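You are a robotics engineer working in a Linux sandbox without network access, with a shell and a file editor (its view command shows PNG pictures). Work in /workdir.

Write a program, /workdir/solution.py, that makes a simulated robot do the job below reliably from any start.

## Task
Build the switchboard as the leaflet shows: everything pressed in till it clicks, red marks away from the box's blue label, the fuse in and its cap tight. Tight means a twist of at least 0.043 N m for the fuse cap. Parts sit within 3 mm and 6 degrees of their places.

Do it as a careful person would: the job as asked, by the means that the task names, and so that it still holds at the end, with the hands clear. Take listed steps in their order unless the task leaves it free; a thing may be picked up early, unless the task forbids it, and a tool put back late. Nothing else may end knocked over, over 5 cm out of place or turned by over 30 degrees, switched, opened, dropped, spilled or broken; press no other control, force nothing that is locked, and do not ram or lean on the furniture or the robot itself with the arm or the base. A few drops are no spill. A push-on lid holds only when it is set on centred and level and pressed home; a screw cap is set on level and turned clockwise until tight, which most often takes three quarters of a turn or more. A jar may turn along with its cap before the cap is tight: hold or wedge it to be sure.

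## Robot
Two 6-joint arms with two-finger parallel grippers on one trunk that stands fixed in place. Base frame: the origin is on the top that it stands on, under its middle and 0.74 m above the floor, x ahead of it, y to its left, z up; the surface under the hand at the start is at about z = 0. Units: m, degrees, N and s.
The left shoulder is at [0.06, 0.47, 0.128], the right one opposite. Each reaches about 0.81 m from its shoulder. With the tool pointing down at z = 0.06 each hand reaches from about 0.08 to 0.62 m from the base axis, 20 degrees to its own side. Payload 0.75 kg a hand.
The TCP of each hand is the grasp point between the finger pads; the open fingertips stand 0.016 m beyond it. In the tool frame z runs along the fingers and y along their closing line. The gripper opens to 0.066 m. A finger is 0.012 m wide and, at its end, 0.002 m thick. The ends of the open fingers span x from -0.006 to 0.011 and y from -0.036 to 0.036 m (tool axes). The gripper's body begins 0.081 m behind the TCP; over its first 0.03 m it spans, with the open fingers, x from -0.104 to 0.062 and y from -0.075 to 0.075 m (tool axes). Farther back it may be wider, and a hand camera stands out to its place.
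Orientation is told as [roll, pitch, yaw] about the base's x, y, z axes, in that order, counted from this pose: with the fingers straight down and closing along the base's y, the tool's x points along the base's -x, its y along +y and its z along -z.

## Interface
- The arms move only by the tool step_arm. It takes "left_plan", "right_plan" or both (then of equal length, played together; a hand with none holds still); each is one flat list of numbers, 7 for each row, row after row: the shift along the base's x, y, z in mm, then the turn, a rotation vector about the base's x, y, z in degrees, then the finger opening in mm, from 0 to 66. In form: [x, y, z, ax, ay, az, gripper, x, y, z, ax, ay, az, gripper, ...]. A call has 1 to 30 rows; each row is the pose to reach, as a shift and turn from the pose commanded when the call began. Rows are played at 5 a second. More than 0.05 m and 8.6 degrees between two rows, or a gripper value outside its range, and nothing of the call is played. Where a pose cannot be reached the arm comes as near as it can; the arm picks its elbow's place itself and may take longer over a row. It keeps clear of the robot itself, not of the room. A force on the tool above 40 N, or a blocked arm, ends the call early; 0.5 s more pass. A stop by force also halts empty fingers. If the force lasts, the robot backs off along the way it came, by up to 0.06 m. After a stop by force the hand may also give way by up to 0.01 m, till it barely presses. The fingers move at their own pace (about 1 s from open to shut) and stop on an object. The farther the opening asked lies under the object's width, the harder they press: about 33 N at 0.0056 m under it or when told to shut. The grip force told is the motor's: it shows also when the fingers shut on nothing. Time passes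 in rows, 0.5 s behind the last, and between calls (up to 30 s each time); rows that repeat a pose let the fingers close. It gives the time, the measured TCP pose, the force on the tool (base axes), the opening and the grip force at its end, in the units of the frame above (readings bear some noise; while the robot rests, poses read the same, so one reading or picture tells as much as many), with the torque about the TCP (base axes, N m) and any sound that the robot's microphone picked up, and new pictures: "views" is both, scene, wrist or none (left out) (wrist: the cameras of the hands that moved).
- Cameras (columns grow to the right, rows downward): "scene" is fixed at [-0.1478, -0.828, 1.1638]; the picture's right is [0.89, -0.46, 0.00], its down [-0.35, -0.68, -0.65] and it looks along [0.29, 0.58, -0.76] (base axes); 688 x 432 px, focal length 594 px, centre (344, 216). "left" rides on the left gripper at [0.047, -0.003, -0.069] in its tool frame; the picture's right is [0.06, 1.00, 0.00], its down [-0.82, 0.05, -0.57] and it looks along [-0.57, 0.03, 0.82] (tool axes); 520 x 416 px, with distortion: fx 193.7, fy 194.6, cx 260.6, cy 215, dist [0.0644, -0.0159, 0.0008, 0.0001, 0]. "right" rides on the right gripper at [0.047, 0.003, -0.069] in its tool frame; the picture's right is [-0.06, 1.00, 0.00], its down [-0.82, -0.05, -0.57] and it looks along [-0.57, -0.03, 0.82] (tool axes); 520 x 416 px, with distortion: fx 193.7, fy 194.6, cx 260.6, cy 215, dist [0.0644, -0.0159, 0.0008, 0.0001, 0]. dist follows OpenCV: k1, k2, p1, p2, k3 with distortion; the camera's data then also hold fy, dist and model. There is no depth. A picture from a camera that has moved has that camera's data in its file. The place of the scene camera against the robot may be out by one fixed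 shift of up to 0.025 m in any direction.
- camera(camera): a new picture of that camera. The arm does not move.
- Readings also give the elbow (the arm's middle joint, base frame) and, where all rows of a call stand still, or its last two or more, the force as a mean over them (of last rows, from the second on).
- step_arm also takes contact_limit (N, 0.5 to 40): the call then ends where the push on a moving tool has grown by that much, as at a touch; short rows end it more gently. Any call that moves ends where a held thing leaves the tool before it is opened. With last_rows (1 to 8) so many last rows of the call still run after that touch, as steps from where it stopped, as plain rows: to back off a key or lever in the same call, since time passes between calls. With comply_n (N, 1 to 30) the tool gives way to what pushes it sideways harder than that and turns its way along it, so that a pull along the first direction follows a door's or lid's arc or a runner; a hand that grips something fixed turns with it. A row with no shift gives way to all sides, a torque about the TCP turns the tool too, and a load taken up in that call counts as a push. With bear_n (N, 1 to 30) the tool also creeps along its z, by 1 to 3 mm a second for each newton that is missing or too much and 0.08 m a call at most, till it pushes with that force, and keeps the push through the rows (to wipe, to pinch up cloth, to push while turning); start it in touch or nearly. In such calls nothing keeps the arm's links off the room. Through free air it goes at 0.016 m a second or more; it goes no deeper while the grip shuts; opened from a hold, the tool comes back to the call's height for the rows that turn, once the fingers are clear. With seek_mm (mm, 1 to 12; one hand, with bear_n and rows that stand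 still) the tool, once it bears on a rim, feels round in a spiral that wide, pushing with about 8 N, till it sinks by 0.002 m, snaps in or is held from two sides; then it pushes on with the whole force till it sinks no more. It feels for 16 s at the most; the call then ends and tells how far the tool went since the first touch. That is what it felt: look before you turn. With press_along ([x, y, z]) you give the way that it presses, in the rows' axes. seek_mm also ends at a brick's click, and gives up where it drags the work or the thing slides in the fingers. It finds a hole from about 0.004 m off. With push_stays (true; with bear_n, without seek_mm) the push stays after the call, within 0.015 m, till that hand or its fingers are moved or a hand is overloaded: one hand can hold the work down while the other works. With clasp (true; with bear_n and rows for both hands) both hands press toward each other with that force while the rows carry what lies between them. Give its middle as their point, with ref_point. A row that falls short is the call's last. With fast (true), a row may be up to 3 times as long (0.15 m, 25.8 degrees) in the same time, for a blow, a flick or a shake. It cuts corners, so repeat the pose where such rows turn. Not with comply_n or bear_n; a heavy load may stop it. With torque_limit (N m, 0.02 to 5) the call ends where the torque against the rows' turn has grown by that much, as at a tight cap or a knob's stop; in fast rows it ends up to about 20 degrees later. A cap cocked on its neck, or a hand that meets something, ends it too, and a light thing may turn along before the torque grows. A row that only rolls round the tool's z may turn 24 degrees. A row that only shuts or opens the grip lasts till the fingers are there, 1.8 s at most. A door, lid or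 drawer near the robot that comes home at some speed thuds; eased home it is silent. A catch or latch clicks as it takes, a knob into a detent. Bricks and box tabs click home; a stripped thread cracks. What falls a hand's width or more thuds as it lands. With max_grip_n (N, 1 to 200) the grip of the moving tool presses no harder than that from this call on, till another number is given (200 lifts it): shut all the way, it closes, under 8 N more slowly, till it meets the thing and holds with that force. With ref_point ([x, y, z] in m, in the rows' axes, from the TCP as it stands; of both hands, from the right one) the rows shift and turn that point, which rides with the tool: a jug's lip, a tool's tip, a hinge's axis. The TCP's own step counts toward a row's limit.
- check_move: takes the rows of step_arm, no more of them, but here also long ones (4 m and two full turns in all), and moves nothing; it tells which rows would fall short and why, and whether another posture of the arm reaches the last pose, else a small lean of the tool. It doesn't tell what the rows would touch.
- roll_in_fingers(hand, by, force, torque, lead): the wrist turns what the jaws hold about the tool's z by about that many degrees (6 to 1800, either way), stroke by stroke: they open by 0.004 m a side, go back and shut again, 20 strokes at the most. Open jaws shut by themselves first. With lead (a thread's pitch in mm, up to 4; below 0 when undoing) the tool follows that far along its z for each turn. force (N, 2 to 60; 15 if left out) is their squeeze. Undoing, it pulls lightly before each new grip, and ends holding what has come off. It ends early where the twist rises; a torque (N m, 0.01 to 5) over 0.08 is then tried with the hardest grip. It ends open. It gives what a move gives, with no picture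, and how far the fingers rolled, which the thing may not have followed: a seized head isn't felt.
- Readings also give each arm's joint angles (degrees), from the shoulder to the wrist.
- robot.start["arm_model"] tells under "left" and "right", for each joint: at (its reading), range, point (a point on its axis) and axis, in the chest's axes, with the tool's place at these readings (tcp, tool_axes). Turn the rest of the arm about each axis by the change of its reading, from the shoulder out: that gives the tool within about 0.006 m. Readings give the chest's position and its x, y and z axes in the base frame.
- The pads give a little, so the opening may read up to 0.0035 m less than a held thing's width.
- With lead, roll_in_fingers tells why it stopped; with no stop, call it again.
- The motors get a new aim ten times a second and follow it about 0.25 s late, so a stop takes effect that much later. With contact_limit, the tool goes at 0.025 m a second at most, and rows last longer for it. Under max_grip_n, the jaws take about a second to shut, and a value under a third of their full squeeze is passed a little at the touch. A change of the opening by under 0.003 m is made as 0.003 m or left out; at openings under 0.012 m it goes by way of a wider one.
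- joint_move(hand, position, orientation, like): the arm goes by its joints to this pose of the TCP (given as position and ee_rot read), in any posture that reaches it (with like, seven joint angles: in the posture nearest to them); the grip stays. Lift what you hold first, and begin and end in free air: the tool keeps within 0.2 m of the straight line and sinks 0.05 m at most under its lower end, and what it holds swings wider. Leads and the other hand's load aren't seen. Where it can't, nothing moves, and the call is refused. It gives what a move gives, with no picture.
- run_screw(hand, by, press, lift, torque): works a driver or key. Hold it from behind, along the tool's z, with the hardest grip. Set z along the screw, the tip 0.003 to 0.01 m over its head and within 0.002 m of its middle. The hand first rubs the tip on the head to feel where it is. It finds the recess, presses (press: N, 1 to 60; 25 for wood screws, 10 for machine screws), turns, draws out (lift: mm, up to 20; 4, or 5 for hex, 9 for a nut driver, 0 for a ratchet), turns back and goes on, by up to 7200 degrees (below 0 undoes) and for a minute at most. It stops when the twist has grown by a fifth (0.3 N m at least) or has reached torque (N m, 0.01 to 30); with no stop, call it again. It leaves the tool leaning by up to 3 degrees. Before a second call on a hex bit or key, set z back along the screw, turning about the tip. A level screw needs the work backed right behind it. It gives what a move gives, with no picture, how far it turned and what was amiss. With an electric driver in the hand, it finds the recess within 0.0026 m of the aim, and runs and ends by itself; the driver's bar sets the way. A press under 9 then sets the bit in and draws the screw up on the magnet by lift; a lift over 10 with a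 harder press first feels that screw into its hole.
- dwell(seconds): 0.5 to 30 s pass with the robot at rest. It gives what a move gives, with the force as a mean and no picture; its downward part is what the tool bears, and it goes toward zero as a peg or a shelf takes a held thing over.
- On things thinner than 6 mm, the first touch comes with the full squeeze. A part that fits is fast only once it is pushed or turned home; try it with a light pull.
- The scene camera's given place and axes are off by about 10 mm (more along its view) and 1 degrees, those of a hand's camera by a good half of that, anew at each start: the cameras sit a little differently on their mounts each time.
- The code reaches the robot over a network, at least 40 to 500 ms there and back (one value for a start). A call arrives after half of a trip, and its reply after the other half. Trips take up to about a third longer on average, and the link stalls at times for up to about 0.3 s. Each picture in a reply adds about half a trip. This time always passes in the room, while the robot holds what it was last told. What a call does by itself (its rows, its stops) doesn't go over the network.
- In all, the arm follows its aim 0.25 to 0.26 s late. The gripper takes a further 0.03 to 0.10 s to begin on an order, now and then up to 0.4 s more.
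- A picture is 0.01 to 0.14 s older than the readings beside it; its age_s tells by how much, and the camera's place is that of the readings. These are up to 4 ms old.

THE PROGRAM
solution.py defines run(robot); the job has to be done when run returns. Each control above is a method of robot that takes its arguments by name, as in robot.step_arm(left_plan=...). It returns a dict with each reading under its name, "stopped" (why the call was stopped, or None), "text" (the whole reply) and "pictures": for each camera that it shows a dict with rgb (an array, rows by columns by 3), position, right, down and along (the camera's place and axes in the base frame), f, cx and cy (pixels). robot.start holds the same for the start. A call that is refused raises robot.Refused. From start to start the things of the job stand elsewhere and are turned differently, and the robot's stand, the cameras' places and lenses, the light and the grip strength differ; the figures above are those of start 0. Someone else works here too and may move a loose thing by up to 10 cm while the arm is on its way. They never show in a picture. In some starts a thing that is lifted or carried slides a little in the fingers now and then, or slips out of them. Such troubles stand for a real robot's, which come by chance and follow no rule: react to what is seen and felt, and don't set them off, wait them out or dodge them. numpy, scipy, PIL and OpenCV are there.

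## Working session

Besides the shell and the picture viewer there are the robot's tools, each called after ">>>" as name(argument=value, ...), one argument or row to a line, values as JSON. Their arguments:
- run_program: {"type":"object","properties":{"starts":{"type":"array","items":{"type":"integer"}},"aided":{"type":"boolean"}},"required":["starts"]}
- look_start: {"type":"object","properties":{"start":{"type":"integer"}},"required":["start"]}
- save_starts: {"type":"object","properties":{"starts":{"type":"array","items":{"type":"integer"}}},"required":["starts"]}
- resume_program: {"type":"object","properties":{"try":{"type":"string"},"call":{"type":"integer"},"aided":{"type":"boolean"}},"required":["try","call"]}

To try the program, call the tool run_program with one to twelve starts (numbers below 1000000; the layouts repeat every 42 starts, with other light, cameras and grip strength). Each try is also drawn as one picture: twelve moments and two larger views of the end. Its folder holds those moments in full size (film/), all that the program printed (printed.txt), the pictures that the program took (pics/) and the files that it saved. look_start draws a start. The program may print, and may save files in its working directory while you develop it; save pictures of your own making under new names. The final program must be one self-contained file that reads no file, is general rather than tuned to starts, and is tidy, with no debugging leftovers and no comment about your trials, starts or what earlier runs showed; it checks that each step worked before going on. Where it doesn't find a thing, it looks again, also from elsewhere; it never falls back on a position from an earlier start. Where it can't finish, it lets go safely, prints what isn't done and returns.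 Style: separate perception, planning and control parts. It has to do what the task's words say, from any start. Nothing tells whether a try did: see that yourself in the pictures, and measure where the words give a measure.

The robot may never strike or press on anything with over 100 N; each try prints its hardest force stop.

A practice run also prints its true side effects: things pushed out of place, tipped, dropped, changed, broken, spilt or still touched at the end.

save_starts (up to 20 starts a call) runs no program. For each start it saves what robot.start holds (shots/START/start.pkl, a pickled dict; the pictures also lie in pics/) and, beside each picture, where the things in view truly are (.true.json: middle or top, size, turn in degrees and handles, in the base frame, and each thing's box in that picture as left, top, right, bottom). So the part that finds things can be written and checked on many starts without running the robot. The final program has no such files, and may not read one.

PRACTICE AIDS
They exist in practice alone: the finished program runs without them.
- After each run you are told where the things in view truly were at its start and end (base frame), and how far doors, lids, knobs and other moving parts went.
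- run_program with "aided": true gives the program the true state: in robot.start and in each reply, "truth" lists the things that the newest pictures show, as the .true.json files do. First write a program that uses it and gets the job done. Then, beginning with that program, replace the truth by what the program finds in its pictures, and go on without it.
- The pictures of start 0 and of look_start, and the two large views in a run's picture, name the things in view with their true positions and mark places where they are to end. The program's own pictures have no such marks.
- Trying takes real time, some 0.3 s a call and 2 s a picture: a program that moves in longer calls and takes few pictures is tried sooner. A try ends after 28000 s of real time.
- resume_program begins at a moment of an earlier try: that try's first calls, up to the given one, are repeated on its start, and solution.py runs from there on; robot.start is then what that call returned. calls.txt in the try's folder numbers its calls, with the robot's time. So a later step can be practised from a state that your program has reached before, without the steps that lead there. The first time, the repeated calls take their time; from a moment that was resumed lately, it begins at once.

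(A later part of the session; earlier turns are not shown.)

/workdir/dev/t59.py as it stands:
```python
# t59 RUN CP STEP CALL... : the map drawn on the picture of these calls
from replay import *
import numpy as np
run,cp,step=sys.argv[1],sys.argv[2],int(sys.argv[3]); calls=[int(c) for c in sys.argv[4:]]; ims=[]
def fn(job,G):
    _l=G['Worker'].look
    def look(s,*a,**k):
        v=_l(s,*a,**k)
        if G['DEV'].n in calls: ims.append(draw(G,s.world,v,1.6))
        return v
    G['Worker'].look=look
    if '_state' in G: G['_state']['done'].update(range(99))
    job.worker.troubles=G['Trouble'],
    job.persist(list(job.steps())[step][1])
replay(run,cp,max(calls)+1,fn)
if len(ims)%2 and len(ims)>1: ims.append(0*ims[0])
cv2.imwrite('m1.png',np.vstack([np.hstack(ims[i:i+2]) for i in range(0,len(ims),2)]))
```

View /workdir/m1.png

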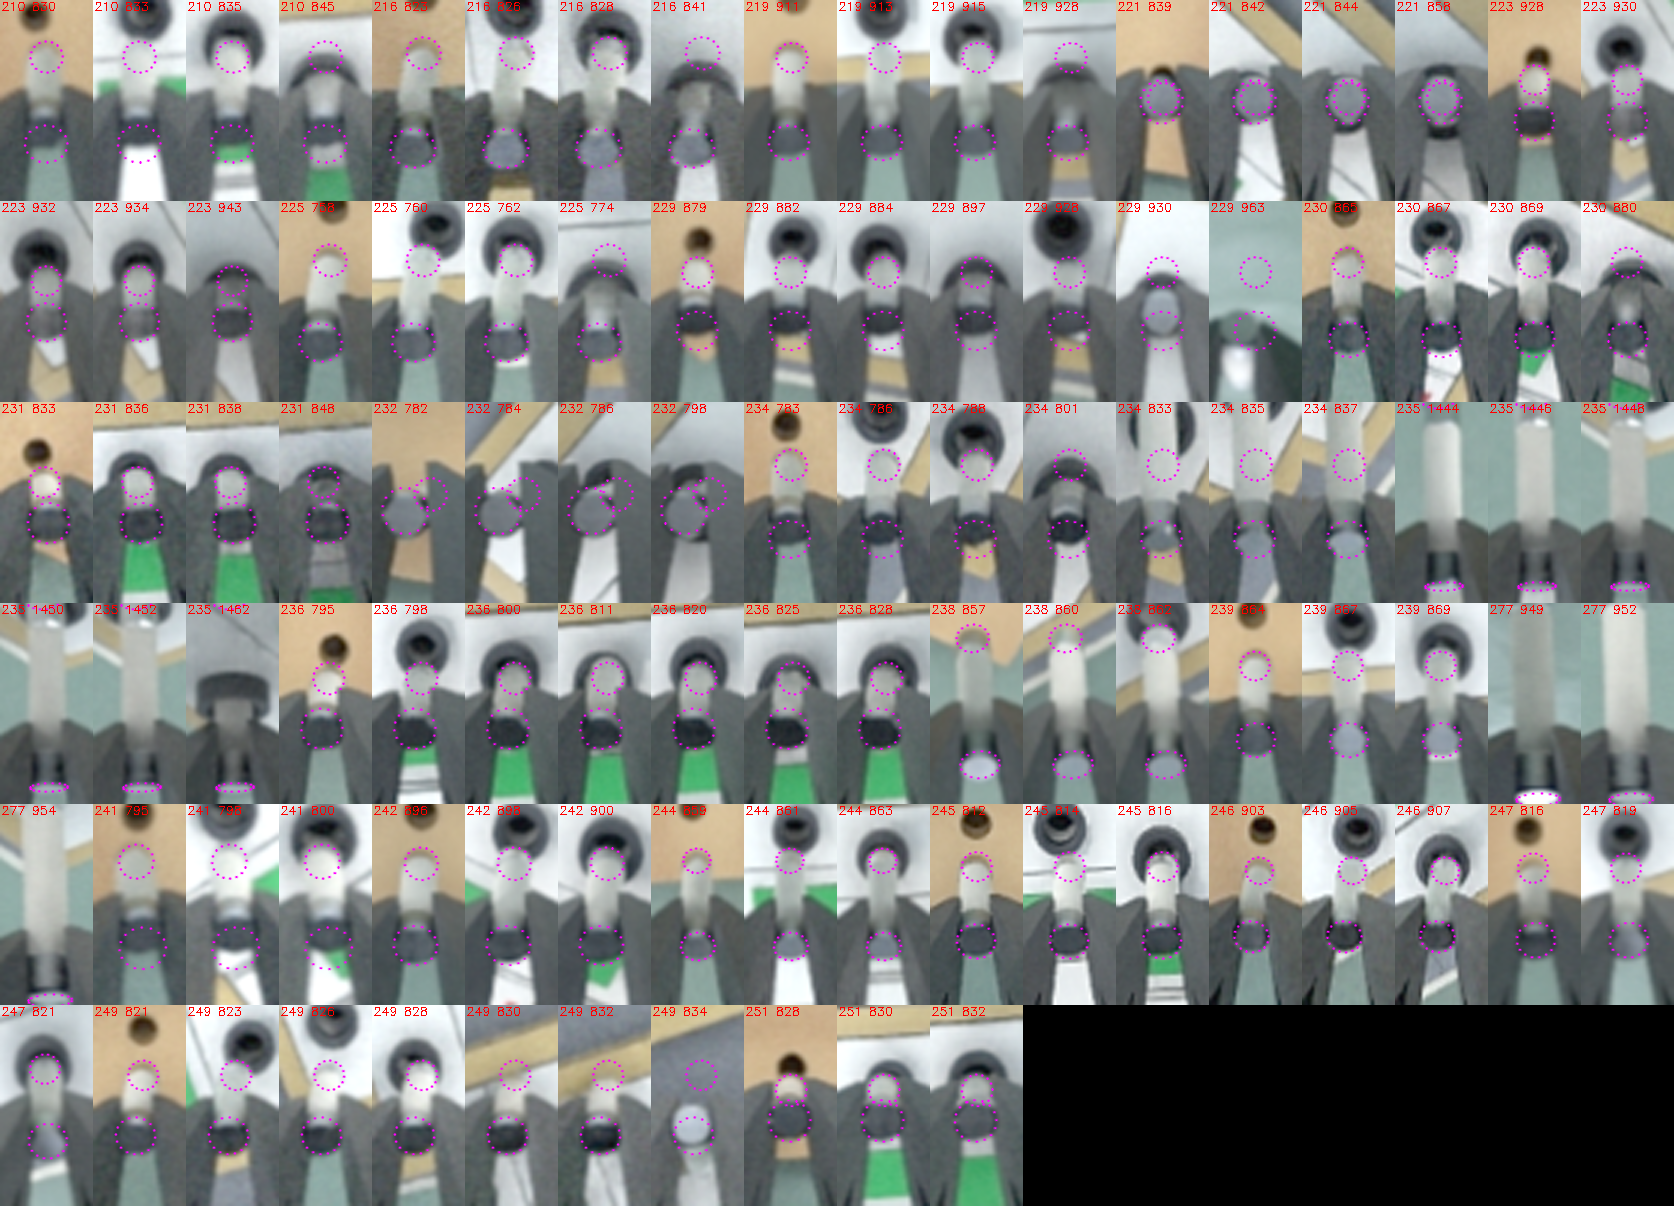

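```bash
cd /workdir && awk '/CHECKPOINT 2 /{f=1} f{print} /SEATED fuse \[/{exit}' runs/040_start236/notes.txt | grep -v "route\|mark " | cut -c1-160 | head -40; python dev/t59.py 041_start249 7 8 604; grep -n "bell" runs/041_start249/notes.txt | cut -c1-170 | head -24
```

```text
[787 p180] CHECKPOINT 2 call 787
[787 p180]   plan fuse 6.43 [('r', 0, 6, 0.0), ('r', 1, 7, 0.4)] 2 2
[789 p181]   take fuse 16 True [ 0.07  0.05  0.05 -0.42  0.38 -0.01]
[791 p182]   take fuse 0 True [ 0.02 -0.06  0.19 -0.72  0.41 -0.02]
[793 p182]   grip [0.6  0.24 0.76] opening 4.60 6
[795 p183]   held [-1.88 -0.05  0.28 -0.18  3.25 -0.02]
[795 p183]   plan fuse 0.85 [('r', 1, 4, 0.8)] 1 1
[800 p185]    measure fuse False score 0.52 len 54 in 0.47 shown 0.61 d [ 0.24 -0.13  0.24 -0.62  0.06  0.  ]
[800 p185]   align [-0.76 -0.31 -0.77  0.19 -0.08 -0.17] [-0.    0.07 -0.12 -0.01  0.01 -0.01] False
[808 p185]   insert [0. 0. 0.] [ 1.8   2.36 -0.38  0.81 -0.45 -0.09]
[808 p185]   inserted [ 1.8   2.36 -0.38  0.81 -0.45 -0.09]
[811 p186]    measure fuse False score 0.29 len 62 in 0.52 shown 0.61 d [-0.04  0.01  0.22 -0.86  0.59  0.01]
[811 p186]   align [-1.06 -2.04 -1.46 -0.09 -0.01 -0.51] [-1.54 -1.93 -0.11 -0.09 -0.01 -0.69] False
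[816 p186]    borne 18.96 [ 1.4  3.3 10.1]
[817 p186]   insert [0.   2.16 0.  ] [ 1.74 -1.76 19.08 -0.49  0.26 -0.  ]
[820 p187]    measure fuse False score 0.48 len 61 in 0.50 shown 0.61 d [ 0.26  0.08  0.05 -0.57  0.06  0.02]
[820 p187]   align [-0.34 -0.28  1.94 -0.48  0.25  0.11] [ 0.01 -0.04 -0.65 -0.01  0.01 -0.  ] False
[823 p187]    borne 18.06 [1.5 1.  7. ]
[824 p187]   insert [-0.   -2.16 -0.  ] [-0.39 -0.59 14.46  0.15 -0.22  0.18]
[825 p188]   inserted [-0.26 -0.84 14.05 -0.13 -0.11  0.18]
[828 p189]   align [ 0.83 -1.07 -0.62 -0.08 -0.01  0.07] [ 0.02 -0.27 -0.38 -0.14  0.09  0.03] True
[833 p189]    borne 17.93 [1.5 3.2 9.2]
[834 p189]   insert [2.88 0.   0.  ] [ 0.66 -0.48 12.14  0.43 -0.38 -0.13]
[835 p190]   inserted [ 0.77 -0.36 11.97  0.51 -0.32 -0.12]
[838 p191]    measure fuse False score 0.52 len 35 in 0.43 shown 0.67 d [ 0.   -0.06 -0.11 -0.03  0.09 -0.01]
[845 p193]   SEATED fuse [-0.03  0.05 -0.03 -0.08 -0.05  0.  ]
238:[528 p124]   plan bell push 22.67 [('l', 0, 17, 2.1), ('l', 3, 17, 0.2), ('l', 3, 32, 0.5), ('l', 2, 52, 1.5), ('l', 2, 0, 0.0), ('l', 1, 0, 0.4)] 41 6
239:[531 p125]   take bell push 16 True [ 0.02 -0.02  0.03  0.02 -0.04 -0.01]
240:[533 p126]   take bell push 0 True [ 0.03 -0.01  0.02  0.02 -0.1  -0.03]
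243:[541 p127]   plan bell push 14.54 [('l', 4, 16, 0.1), ('l', 4, 32, 0.5), ('l', 2, 52, 1.5), ('l', 2, 0, 0.0), ('l', 1, 0, 0.4)] 31 5
245:[552 p129]   plan bell push 14.40 [('l', 0, 32, 0.5), ('l', 2, 52, 1.5), ('l', 2, 0, 0.0), ('l', 1, 0, 0.4)] 18 4
246:[555 p130]   take bell push 16 True [ 0.01 -0.01  0.1   0.05 -0.32  0.04]
247:[557 p131]   take bell push 0 True [ 0.09 -0.08  0.16  0.11 -0.55 -0.01]
250:[565 p132]   plan bell push 8.04 [('l', 2, 52, 1.7), ('l', 2, 0, 0.0), ('l', 1, 0, 0.4)] 16 3
252:[575 p134]   plan bell push 6.37 [('l', 0, 0, 0.0), ('l', 1, 0, 0.4)] 2 2
253:[579 p135]   take bell push 16 True [-0.13  0.15 -0.01 -0.02  0.14 -0.09]
254:[581 p136]   take bell push 0 True [-0.06  0.31  0.05 -0.02  0.51 -0.04]
257:[585 p137]   plan bell push 0.87 [('l', 1, 1, 0.2)] 1 1
265:[604 p141]   face bell push [[-150.0, -150.0], [0.0, 0.0], [-150.0, -150.0], [-150.0, -150.0]] 1
266:[605 p141]   plan bell push 6.00 [('l', 0, 0, 0.0), ('l', 2, 0, 0.0)] 2 2
267:[607 p142]   take bell push 16 True [ 0.01 -0.   -0.01  0.11 -0.15  0.01]
268:[609 p143]   take bell push 0 True [ 0.    0.03 -0.08  0.11 -0.16  0.02]
271:[614 p144]   plan bell push 0.00 [('l', 2, 0, 0.0)] 1 1
273:[623 p146] TROUBLE what was taken for the bell push has another face
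274:[625 p146]   plan bell push 6.36 [('l', 0, 0, 0.0), ('l', 1, 0, 0.4)] 2 2
275:[628 p147]   take bell push 16 True [-0.03 -0.02 -0.    0.03  0.02 -0.06]
276:[630 p148]   take bell push 0 True [ 0.01  0.06 -0.03  0.15  0.34 -0.05]
279:[634 p149]   plan bell push 0.56 [('l', 1, 0, 0.6)] 1 1
286:[656 p152]   face bell push [[-150.0, -150.0], [-150.0, -150.0], [-150.0, -150.0], [-150.0, 0.0]] 1
291:[668 p154]   pushed bell push True True [ 0.02 -0.05  0.03 -0.01 -0.04 -0.04]
```

```bash
cd /workdir; wc -l src/*; cat src/50_control.py
```

```text
    25 src/00_head.py
   144 src/10_geometry.py
   178 src/20_parts.py
   436 src/30_vision.py
   518 src/35_world.py
   432 src/40_planning.py
   113 src/50_control.py
   495 src/55_skills.py
   232 src/60_job.py
  2573 total
# ======================================================================================================
# Control
# ======================================================================================================

FRICTION_BAND = np.array([0.13, 0.62, 0.39, 0.13, 0.18, 0.17]) * DEG
SAG = np.array([0, 0.115, 0.105, 0.6, 0.45, 0]) * DEG
STIFFNESS = np.array([100, 360, 400, 60, 125, 15]) * 1000.0  # N mm per radian


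class Arm:
    """Moves one arm by its joint readings, and makes up for the friction and sag of its joints."""

    def __init__(self, robot, hand):
        self.robot, self.hand, self.reply = robot, hand, robot.start
        self.jaws, self.band = OPEN, FRICTION_BAND.copy()
        self.command, self.moves = self.aim(self.joints, 0), 0
        self.casts, self.clicks = [], 0

    def reading(self, name):
        return np.array(self.reply[f'{self.hand}_{name}'], float)

    @property
    def pose(self):
        rotation = Rotation.from_euler('xyz', self.reading('ee_rot'), degrees=True).as_matrix()
        return rigid(rotation @ DOWN, 1000 * self.reading('position'))

    @property
    def joints(self):
        return solve_joints(self.hand, self.pose)

    @property
    def opening(self):
        return 1000 * float(self.reading('opening'))

    @property
    def force(self):
        return self.reading('wrist_force')

    @property
    def roll_torque(self):
        """The torque against a clockwise turn of the tool about its z, which only the last joint's friction blurs."""
        return -self.reading('torque') @ self.pose[:3, 2]

    def aim(self, joints, way):
        """The pose to command so that the joints, moving these ways, come to these angles."""
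        load = gravity_load(self.hand, joints)
        band = self.band * np.maximum(1, load / 7.5)
        return chain(self.hand, joints - SAG * load + way * band)[0]

    def rows(self, poses):
        turns = rotvec(poses[:, :3, :3] @ self.command[:3, :3].T) / DEG
        for last, this in zip(turns, turns[1:]):
            if norm(this - last) > norm(this - 360 * unit(this) - last):
                this -= 360 * unit(this)
        return np.c_[poses[:, :3, 3] - self.command[:3, 3], turns, np.full(len(poses), self.jaws)].ravel().tolist()

    def play(self, poses, **options):
        """Commands these poses one after the other, and tells whether all of them were played."""
        rows, last = [], self.command
        for pose in poses:
            gap = untwist(inverse(last) @ pose)
            count = int(max(norm(gap[:3]) / 45, norm(gap[3:]) / (8.2 * DEG))) + 1
            rows.extend(blend(last, pose, np.arange(1, count + 1) / count))
            last = pose
        rows = np.array(rows)
        while len(rows):
            near = norm(rotvec(rows[:30, :3, :3] @ self.command[:3, :3].T)) < 150 * DEG
            count = len(near) if near.all() else near.argmin()
            self.reply = self.robot.step_arm(**{f'{self.hand}_plan': self.rows(rows[:count])}, **options)
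            self.clicks += any(word in self.reply['text'] for word in ('snap', 'click'))
            note('    heard', extra(self.reply)) if 'heard' in self.reply['text'] else 0  #D
            if self.reply['stopped'] or 'out of reach' in self.reply['text']:
                note('stop', self.hand, extra(self.reply))  #D
                self.command, self.moves = self.aim(self.joints, 0), 0
                return False
            self.command, rows = rows[count - 1], rows[count:]
        return True

    def follow(self, path, **options):
        """Takes the joints along a path of angles, and leaves them at rest in the middle of their friction.

        What they fall short by teaches their friction, and where the robot's own command stands.
        """
        path, before = np.array(path), self.joints
        steps = np.diff(np.vstack([before, path]), axis=0)
        ways = np.sign(steps) * (np.abs(steps) > 0.03 * DEG / len(path))
        poses = list(self.aim(path, ways))
        if not self.play(poses + [poses[-1]] * 2 + [self.aim(path[-1], 0)], **options):
            return False
        self.moves += 1
        gain = max(1 / self.moves, 0.25)
        short = np.clip(path[-1] - self.joints, -6 * DEG * gain, 6 * DEG * gain) * np.abs(ways[-1])
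        meant, reached = chain(self.hand, np.array([path[-1], path[-1] - short]))[0]
        self.command = self.command @ twist(gain * untwist(inverse(meant) @ reached))
        self.band = np.clip(self.band + 0.07 * short * ways[-1] * (0.3, 1, 1, 0, 0, 0),
                            0.7 * FRICTION_BAND, 1.5 * FRICTION_BAND)
        return True

    def press(self, joints, way, force=np.zeros(3)):
        """Aims the joints at these angles and, through their springs, adds a force at the fingertips."""
        moves = apply(chain(self.hand, joints + 1e-6 * np.eye(6))[0], TIP) - apply(chain(self.hand, joints)[0], TIP)
        pose = self.aim(joints + moves @ force / 1e-6 / STIFFNESS, way)
        return self.play([blend(self.command, pose, 0.5), pose, pose, pose])

    def set_jaws(self, opening, **options):
        self.jaws = float(np.clip(opening, 0, OPEN))
        self.play([self.command] * 2, **options)

    def view(self):
        self.play([self.command], views='wrist')
        view = View(self.reply['pictures'][self.hand], self.hand, self.joints, self.opening, self.casts)
        self.casts = (self.casts + [view.cast])[:18]
        return view
```

```bash
cd /workdir; cat src/55_skills.py
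```

```text
PARKED = {hand: radial_pose(hand, 0, 230, 290) for hand in HANDS}
IN_HAND = spread((0.9, 0.4, 0.9), (0.7, 1.2, 0.7))
HOPS = np.array([0 * Z, 1.2 * Y, -1.2 * Y, 1.6 * X, -1.6 * X, 0 * Z])
TIGHT = 2 * 0.043  # N m
CAP_OPENING = 30.0
BOX_CREEP = spread((2, 2, 0), (0, 0, 1))


class Worker:
    """Looks, takes and sets down, with the map kept up to date."""

    def __init__(self, robot):
        self.robot, self.world = robot, World()
        self.planner = Planner(self.world)
        self.arms = {hand: Arm(robot, hand) for hand in HANDS}
        self.busy, self.load, self.width, self.failed_grips = None, None, 0.0, []
        self.troubles = Trouble, robot.Refused, np.linalg.LinAlgError

    def where(self, hand):
        return self.world.hand_pose(hand, self.arms[hand].joints)

    def check_load(self, hand):
        """Notices where the carried part has left the fingers."""
        if self.load is not None and self.arms[hand].opening < max(self.width - 8, 0.25 * self.width):
            thing, self.load = self.load, None
            self.world.lose(thing, self.where(hand)[:3, 3])
            raise Trouble(f'the {thing.kind} slipped out of the fingers')

    def follow(self, hand, path, **options):
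        done = self.arms[hand].follow(path, **options)
        self.check_load(hand)
        return done

    def glide(self, hand, pose, step=12.0, **options):
        """Moves the hand straight to a pose."""
        here = self.where(hand)
        gap = untwist(inverse(here) @ pose)
        count = int(max(norm(gap[:3]) / step, norm(gap[3:]) / (4 * DEG))) + 1
        return self.follow(hand, self.world.joints_for(hand, blend(here, pose, np.arange(1, count + 1) / count)), **options)

    def rise(self, hand, height=HOVER):
        return self.glide(hand, raised(hand, shift(height * Z) @ self.where(hand), 0, 602))

    def lower(self, hand, pose, limit=6.0, step=3.0):
        """Lets the hand down to a pose in small steps. Tells how far above it something bore it up, or 0."""
        arm, height = self.arms[hand], self.where(hand)[2, 3] - pose[2, 3]
        way = np.sign(self.world.joints_for(hand, pose) - self.world.joints_for(hand, shift(Z) @ pose)) * (0, 1, 1, 0, 1, 0)
        for left in np.linspace(height, 0, int(abs(height) / step) + 2)[1:]:
            arm.press(self.world.joints_for(hand, shift(left * Z) @ pose), way)
            self.check_load(hand)
            height = self.where(hand)[2, 3] - pose[2, 3]
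            if height < 0.3:
                break
            if arm.force[2] > limit:
                note('   borne', height, arm.force)  #D
                arm.press(self.world.joints_for(hand, shift(height * Z) @ pose), way)
                return height
        return 0

    def bear(self, hand, pose, forces, floor=-np.inf):
        """Bears down with these forces in turn, over the place of a pose and no lower than a floor above it.

        Tells whether something clicked.
        """
        arm, clicks = self.arms[hand], self.arms[hand].clicks
        way = np.sign(self.world.joints_for(hand, pose) - self.world.joints_for(hand, shift(Z) @ pose)) * (0, 1, 1, 0, 1, 0)
        push = np.zeros(3)
        if not forces or self.where(hand)[2, 3] - pose[2, 3] < floor:
            return False
        for force in forces:
            height = self.where(hand)[2, 3] - pose[2, 3]
            if height < floor:
                break
            push[2] = -force
            went = arm.press(self.world.joints_for(hand, shift(height * Z) @ pose), way, push)
            note('   bear', force, arm.force, (self.where(hand) - pose)[:3, 3])  #D
            push[:2] += 0.4 * arm.force[:2]
            if arm.clicks > clicks or not went:
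                break
        arm.press(self.world.joints_for(hand, shift((self.where(hand)[2, 3] - pose[2, 3]) * Z) @ pose), 0)
        return arm.clicks > clicks

    def change_to(self, hand):
        """Gets the other hand out of this one's way."""
        if self.busy not in (None, hand):
            self.travel(self.busy, PARKED[self.busy])
        self.busy = hand

    def travel(self, hand, pose):
        """Takes the hand round the obstacles to a pose."""
        self.change_to(hand)
        arm = self.arms[hand]
        width = arm.jaws - JAW_ROOM if self.load is None else self.width
        for _ in range(2):
            paths = self.planner.routes(hand, arm.joints, pose, width, self.load)
            if self.follow(hand, next((path for path in paths if self.clears_body(hand, path, arm.jaws)), paths[0])):
                return
        raise Trouble(f'the {hand} arm was stopped on its way')

    def clears_body(self, hand, path, opening):
        """Asks the robot about a path of joint angles that comes near its own body."""
        arm, path = self.arms[hand], np.array(path)
        if not near_the_body(chain(hand, path)[0]):
            return True
        rows = np.reshape(arm.rows(arm.aim(path[::-len(path) // 30][::-1], 0)), (-1, 7))
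        rows[:, 6] = opening
        text = self.robot.check_move(**{f'{hand}_plan': rows.ravel().tolist()})['text']
        note('   check', chain(hand, path[-1])[0][:3, 3], text[:150]) if 'short' in text else 0  #D
        return 'body' not in text

    def reachable(self, hand, pose, width):
        """Rules out grips that have failed, and poses that the robot's own body is in the way of."""
        for other, failed in self.failed_grips:
            if other == hand and norm(pose[:3, 3] - failed[:3, 3]) < 15 and norm(untwist(inverse(failed) @ pose)[3:]) < 12 * DEG:
                return False
        if not near_the_body(pose):
            return True
        over = raised(hand, pose, 200, 580)
        descent = within_range(self.world.joints_for(hand, blend(over, shift(-3 * Z) @ pose, np.linspace(0, 1, 6))))
        return self.clears_body(hand, [*joint_steps(self.arms[hand].joints, descent[0]), *descent], min(width + JAW_ROOM, OPEN))

    def look(self, hand, reach=280, lost=None):
        """Takes a picture and brings the map up to date with it."""
        view = self.arms[hand].view()
        self.world.prepare(view)
        self.check_load(hand)
        if self.load is not None:
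            self.world.track(view, self.load)
        self.world.sweep(view, reach, lost)
        self.planner.relief.carve(view, self.world.camera(view))
        return view

    def look_at_box(self, hand):
        """Takes a picture in which the box, or most of what is in it, has to be where it is thought to be."""
        view = self.look(hand)
        if self.world.box.seen_in is not view and not self.world.measure_contents(view):
            self.rise(hand)
            self.find_box()
            raise Trouble('the box had moved')
        return view

    def survey(self):
        for hand, arm in self.arms.items():
            views = []
            for opening in (22, 44, OPEN):
                arm.set_jaws(opening)
                views.append(arm.view())
            self.world.mounts[hand], quality = find_mount(views)
            note(hand, 'mount', untwist(inverse(CAMERA_MOUNT[hand]) @ self.world.mounts[hand]) / [1, 1, 1, DEG, DEG, DEG], quality)  #D
            self.travel(hand, PARKED[hand])
        views = []
        for hand in HANDS[::-1]:
            for pose in survey_poses(hand):
                self.travel(hand, pose)
                views.append(self.arms[hand].view())
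        if not learn_world(self.world, views):
            raise Trouble('the box was not found')
        for view in views:
            self.world.sweep(view)
        for view in views:
            self.planner.relief.carve(view, self.world.camera(view))
        self.planner.relief.update(self.world)

    def take(self, thing, carry):
        """Grips a part as planned and lifts it. Tells False, with the hand still clear, if the plan is out of date."""
        world, hand, arm = self.world, carry.hand, self.arms[carry.hand]
        planned, kind = world.pose_of(thing), thing.kind
        if hand != self.busy:
            self.change_to(hand)
            if not self.reachable(hand, planned @ carry.grip, carry.width):
                return False
        arm.jaws = min(carry.width + JAW_ROOM, OPEN)
        self.travel(hand, shift(HOVER * Z) @ planned @ carry.grip)
        for height in (16, 0):
            view = self.look(hand)
            if thing.parent is not None:
                world.measure(view, thing)
            change = untwist(inverse(planned) @ world.pose_of(thing))
            note('  take', thing.kind, height, thing.seen_in is view, change / [1, 1, 1, DEG, DEG, DEG])  #D
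            if thing not in world.things or thing.kind != kind or norm(change[:3]) > 10 or norm(change[3:]) > 12 * DEG:
                self.rise(hand, HOVER - 16) if not height else None
                return False
            if height and view not in (thing.seen_in, thing.parent and thing.parent.seen_in):
                self.failed_grips.append((hand, planned @ carry.grip))
                if not thing.best_fit:
                    world.lose(thing, planned[:3, 3])
                thing.best_fit = 0
                raise Trouble(f'the {kind} is not clearly seen')
            pose = world.pose_of(thing) @ carry.grip
            if not self.glide(hand, shift(height * Z) @ pose):
                self.failed_grips.append((hand, pose))
                raise Trouble(f'the hand could not get down to the {kind}')
        for tolerance in (1.2, 1.2, 1.6, 2, 2):
            if np.abs(self.where(hand)[:3, 3] - pose[:3, 3]).max() > tolerance:
                self.glide(hand, pose)
        miss = (inverse(self.where(hand)) @ pose)[:3, 3]
        arm.set_jaws(0)
        note('  grip', miss, 'opening', arm.opening, carry.width)  #D
        opening = arm.opening
        if not max(-5, -carry.width / 2) < opening - carry.width < 3.5:
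            arm.set_jaws(carry.width + JAW_ROOM)
            self.rise(hand)
            self.failed_grips.append((hand, pose))
            if kind == 'fuse' and thing.parent is not None and opening < 1 and thing.seen_in is not view:
                world.fuse_in_block = False
                world.lose(thing, pose[:3, 3])
            world.loosen(thing, spread((5, 5, 0), (0, 0, 10)))
            self.look(hand)
            raise Trouble(f'the grip on the {kind} is wrong')
        world.put(thing, shift(miss * (1, 0, 1)) @ inverse(carry.grip), IN_HAND, hand)
        if kind == 'knob':
            world.loosen(thing, turned(spread(0, (0, 0, 6)), inverse(thing.pose)))
        self.load, self.width = thing, carry.width
        world.fuse_in_block &= kind != 'fuse'
        self.rise(hand)
        self.look(hand)
        note('  held', untwist(thing.pose @ carry.grip) / [1, 1, 1, DEG, DEG, DEG])  #D
        return True

    def release(self, room=JAW_ROOM):
        thing, hand = self.load, self.load.parent
        pose = self.where(hand) @ thing.pose
        self.load = None
        self.arms[hand].set_jaws(self.width + room)
        self.world.put(thing, pose, spread(2, 3))
        return pose

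    def set_down(self, carry):
        """Stands the carried part on the table."""
        thing, hand = self.load, carry.hand
        self.travel(hand, shift(HOVER * Z) @ carry.target @ inverse(thing.pose))
        spin = thing.pose
        self.look(hand)
        if norm(untwist(inverse(spin) @ thing.pose)[3:]) > 8 * DEG:
            return
        lowest = off_the_table((carry.target @ inverse(thing.pose))[None], self.width)[0]
        self.glide(hand, shift(6 * Z) @ lowest)
        self.glide(hand, lowest, 3)
        pose = self.release()
        note('  set down', untwist(inverse(carry.target) @ pose) / [1, 1, 1, DEG, DEG, DEG])  #D
        self.world.put(thing, shift((pose - carry.target)[:3, 3] * (1, 1, 0)) @ carry.target, spread((2.5, 2.5, 0.25), (0.4, 0.4, 4)))
        self.rise(hand)
        self.look(hand)

    def lay_down(self):
        """Gets rid of a load that is held so awkwardly that it can't be stood anywhere."""
        thing, hand = self.load, self.load.parent
        pose = self.planner.laying_pose(thing, self.width)
        self.travel(hand, shift(HOVER * Z) @ pose)
        self.glide(hand, shift(8 * Z) @ pose)
        self.lower(hand, pose)
        self.world.lose(thing, self.release(2 * JAW_ROOM)[:3, 3])
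        self.rise(hand, 2 * HOVER)

    def hand_for(self, host, pose):
        """Where the hand must be for its load to be at a pose in another thing's frame."""
        return self.world.pose_of(host) @ pose @ inverse(self.load.pose)

    def bring(self, thing, host=None, goals=np.zeros((0, 4, 4)), costs=()):
        """Carries a part, with regrips on the table as needed, till it hangs over one of these poses in the
        host's frame, and tells which. Without goals it is stood upright on the table."""
        world, kind = self.world, thing.kind
        for _ in range(14):
            if thing not in world.things or (thing.kind != kind and host):
                raise Trouble(f'the {kind} is not where or what it seemed')
            self.planner.relief.update(world)
            carry = self.planner.next_carry(thing, world.pose_of(host) @ goals if host else goals, costs,
                                            self.reachable, self.width, host if host is not world.box else None)
            if carry is None:
                if self.load is not None and not host:
                    self.lay_down()
                elif thing.fallen:
                    world.lose(thing, world.pose_of(thing)[:3, 3])
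                raise Trouble(f'no way was found to move the {kind}')
            if self.load is None:
                self.take(thing, carry)
            elif carry.final:
                goal, grip = inverse(world.pose_of(host)) @ carry.target, thing.pose
                self.travel(carry.hand, shift(HOVER * Z) @ self.hand_for(host, goal))
                self.look(carry.hand)
                if norm(untwist(inverse(grip) @ thing.pose)[3:]) < 8 * DEG:
                    return goal
            else:
                self.set_down(carry)
                if host is None and self.load is None and world.pose_of(thing)[2, 2] > 0.99:
                    return None
        raise Trouble(f'the {kind} could not be brought to its place')

    def misfit(self, host, pose):
        """How the load is off a pose in the host's frame."""
        return untwist(inverse(self.world.pose_of(host) @ pose) @ self.where(self.load.parent) @ self.load.pose)

    def align(self, host, pose):
        """Holds the load at a pose in the host's frame, going by the pictures."""
        hand = self.load.parent
        for _ in range(4):
            self.glide(hand, self.hand_for(host, pose))
            before = self.misfit(host, pose)
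            view = self.look_at_box(hand)
            miss = self.misfit(host, pose)
            note('  align', miss / [1, 1, 1, DEG, DEG, DEG], (miss - before) / [1, 1, 1, DEG, DEG, DEG], self.load.seen_in is view)  #D
            if norm(miss[:2]) < 2.5 and norm(miss[3:]) < 1.5 * DEG:
                return

    def hover(self, hand, pose, tolerance):
        """Brings the hand over a pose as exactly as its joints allow."""
        for _ in range(4):
            miss = untwist(inverse(self.where(hand)) @ pose)
            if norm((self.where(hand) - pose)[:2, 3]) < tolerance and norm(miss[:3]) < 3 and norm(miss[3:]) < 0.6 * DEG:
                return
            self.glide(hand, pose)

    def insert(self, host, goal, entry, forces=(), lead_in=1.0):
        """Lets the load down into its place, whose mouth it meets so far above the goal, and tells how far above
        the goal it has come to rest. Where it is borne up at the mouth, it tries close by.

        Of the forces, the first two may be used at the mouth and the others farther in.
        """
        hand = self.load.parent
        for hop in lead_in * HOPS:
            self.align(host, shift((entry + 5) * Z) @ goal)
            pose = self.hand_for(host, shift(hop) @ goal)
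            self.hover(hand, shift((entry + 4) * Z) @ pose, 0.6)
            borne = self.lower(hand, pose)
            if borne > 1:
                self.bear(hand, pose, forces[:2], 1)
            note('  insert', hop, self.misfit(host, goal) / [1, 1, 1, DEG, DEG, DEG])  #D
            self.world.loosen(self.world.box, BOX_CREEP / 4)
            if self.misfit(host, goal)[2] < entry - 3.5:
                self.bear(hand, self.hand_for(host, goal @ shift(self.misfit(host, goal)[:3] * (1, 1, 0))), forces[2:], 1)
                self.world.loosen(self.world.box, BOX_CREEP)
                if borne > 2.5:  # The load may then have given way in the fingers.
                    self.look(hand)
                miss = self.misfit(host, goal)
                note('  inserted', miss / [1, 1, 1, DEG, DEG, DEG])  #D
                if norm(miss[:2]) < 2.5 and miss[2] < entry - (5.5 if norm(miss[3:]) < 6 * DEG else 17):
                    return miss[2]
            self.rise(hand, entry + 5 - self.misfit(host, goal)[2])
        raise Trouble(f'the {self.load.kind} did not go into its place')

    def turn_cap(self, axis, steps, twists):
        """Turns the gripped cap clockwise about an upright axis by so many steps at most. Tells whether it is tight.

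        That shows in the twist on the wrist, as against those felt before, or else in that the box turns along.
        """
        world, hand, arm = self.world, self.busy, self.arms[self.busy]
        start, joints, box_before, dragged = self.where(hand), arm.joints, world.box.pose, 0
        blur = 0.25 * norm(start[:2, 2])
        for angle in TURNING_STEP * np.arange(1, steps + 1):
            spin = shift(axis) @ planar(0, 0, -angle, -CAP_PITCH * angle / (2 * np.pi)) @ shift(-axis)
            before, joints = joints, world.joints_for(hand, spin @ start)
            if not arm.press(joints, np.clip((joints - before) / DEG, -1, 1), -4 * Z):
                raise Trouble('the hand was stopped while it turned the cap')
            free_running = np.median([0.015] * 5 + twists)
            twists.append(arm.roll_torque)
            if twists[-1] - free_running < TIGHT / 2 - blur and not dragged:
                continue
            readings = [arm.roll_torque for _ in range(5) if arm.play([arm.command])]
            swing = np.r_[np.cross(Z, world.box.pose[:3, 3] - axis), Z] * 5 * DEG
            world.loosen(world.box, np.outer(swing, swing) + BOX_CREEP / 4)
            self.look(hand)
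            along = -heading((inverse(box_before) @ world.box.pose)[:, 0])
            box_before, dragged = world.box.pose, (dragged + 1) * (along > 0.4 * TURNING_STEP)
            note('   twist', len(twists) * 8, np.mean(readings) - free_running, free_running, blur, 'box', along / DEG)  #D
            if np.mean(readings) - free_running > TIGHT + blur or dragged > 1:
                return True
        return False

    def grip_cap(self, host, grip, hand):
        """Grips the cap that sits on its neck. The jaws shut about the neck's axis, which centres a loose cap."""
        world, arm = self.world, self.arms[hand]
        arm.jaws = CAP_OPENING
        self.travel(hand, shift(HOVER * Z) @ world.pose_of(host) @ grip)
        for height in (15, 0):
            self.look_at_box(hand)
            self.glide(hand, shift(height * Z) @ world.pose_of(host) @ grip)
        self.hover(hand, world.pose_of(host) @ grip, 0.6)
        arm.set_jaws(0)
        return 15 < arm.opening < 21

    def leave_cap(self):
        arm = self.arms[self.busy]
        arm.press(arm.joints, 0)
        arm.set_jaws(CAP_OPENING)
        self.rise(self.busy, 25)
        self.world.loosen(self.world.box, BOX_CREEP)

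    def push_home(self, thing, spot, travel, forces):
        """Presses with the fingertips on a spot of a part that has so far to go, till it clicks."""
        world, clicks = self.world, self.clicks()
        hand, pose, opening = self.planner.poke(thing, spot, sorted(HANDS, key=lambda hand: hand != self.busy))
        self.arms[hand].jaws = opening
        if hand != self.busy or norm((self.where(hand) - pose)[:, 2]) > 0.1 or norm((self.where(hand) - pose)[:, 0]) > 0.1:
            self.travel(hand, shift(HOVER * Z) @ pose)
            before = world.pose_of(thing)
            self.look_at_box(hand)
            pose = world.pose_of(thing) @ inverse(before) @ pose
        self.arms[hand].set_jaws(opening)
        self.glide(hand, shift(5 * Z) @ pose)
        self.hover(hand, shift(5 * Z) @ pose, 1)
        self.lower(hand, shift(-(travel + 3) * Z) @ pose, 4)
        if self.clicks() == clicks:
            self.bear(hand, pose, forces)
        self.rise(hand, 20)
        self.arms[hand].jaws = OPEN
        self.rise(hand, HOVER - 20)
        world.loosen(world.box, BOX_CREEP)

    def clicks(self):
        return sum(arm.clicks for arm in self.arms.values())

    def look_at(self, point, tried, facing=Z, distances=(150, 200, 260), without=(), lost=None):
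        """Looks at a point from a place unlike those tried before; gives the picture, or None."""
        hands = HANDS if self.load is None else [self.load.parent]
        choices = itertools.islice(self.planner.viewpoints(point, facing, distances, tried, hands, without), 8)
        choice = next((choice for choice in choices if self.reachable(*choice, OPEN)), None)
        if choice is None:
            return None
        if self.load is None:
            self.arms[choice[0]].jaws = OPEN
        self.travel(*choice)
        view = self.look(choice[0], 400, lost)
        tried.append(self.world.camera(view)[:3, 3])
        return view

    def inspect(self, thing, margin):
        """Looks at a part's face till its kind and the side of its mark are clear."""
        tried = []
        while thing in self.world.things and thing.certainty < margin and len(tried) < 3:
            pose = self.world.pose_of(thing)
            if not self.look_at(apply(pose, thing.shape.high * Z), tried, pose[:3, 2], without=[thing]):
                return
            note('  inspect', thing.kind, thing.kind_margin, thing.turn_margin)  #D

    def find_box(self):
        tried, box = [], self.world.box
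        for _ in range(4):
            view = self.look_at(apply(box.pose, 60 * Z), tried, distances=(260, 300))
            if view and self.world.refind_box(view):
                return
        raise Trouble('the box is lost')

    def search_round(self, kind, found, place, views, count=3, distances=(200, 240)):
        """Looks at a place from several sides, and closer at what may be a part that lies tilted there."""
        for _ in range(2):
            tried = []
            for _ in range(count):
                view = self.look_at(place, tried, distances=distances, lost=kind)
                views += [view] if view else []
                if found():
                    return True
            near = [view for view in views if norm(self.world.camera(view)[:3, 3] - place) < 330][-7:]
            pose = self.world.guess_fallen(near, kind, place, self.planner.relief.distance) if len(tried) > 1 else None
            if pose is None:
                return False
            place, count, distances = apply(pose, SHAPES[kind].middle), 4, (130, 170)
        self.world.add_fallen(kind, pose, near[::-1])
        return found()

    def search(self, kind, found):
        """Looks where something was lost, on the box, at what is unexplained, and all over the table, till found() holds."""
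        world, search_round = self.world, functools.partial(self.search_round, kind, found, views=[])
        note('  SEARCH', kind, world.last_loss, np.round([p for p in world.open_riddles() if self.planner.in_the_open(p)][:8]).tolist())  #D
        if world.last_loss is not None and search_round(world.last_loss, distances=(240, 290)):
            return True
        if search_round(apply(world.box.pose, PLATE_TOP * Z)):
            return True
        for azimuth, count in ((8, 1), (-8, 3)):
            for place in [place for place in world.open_riddles() if self.planner.in_the_open(place)][:8]:
                if search_round(place, count=count, distances=(150, 200, 260)):
                    return True
            for thing in world.standing():
                if thing.parent is None and thing.best_fit < 0.85:
                    world.remove(thing)
            for hand in HANDS:
                self.arms[hand].jaws = OPEN
                for pose in survey_poses(hand, azimuth):
                    self.travel(hand, pose)
                    self.look(hand, 400, kind)
                    if found():
                        return True
        return False

    def recover(self):
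        """Gets the hand clear after a trouble, and stands its load on the table."""
        if self.busy and self.where(self.busy)[2, 3] < 90:
            self.rise(self.busy, 110 - self.where(self.busy)[2, 3])
        if self.load is not None:
            self.bring(self.load)

    def withdraw(self):
        """Leaves the hands empty and clear of everything, as far as that can be done."""
        for move in (self.recover, self.recover, lambda: self.busy and self.travel(self.busy, PARKED[self.busy])):
            with contextlib.suppress(*self.troubles):
                move()
```

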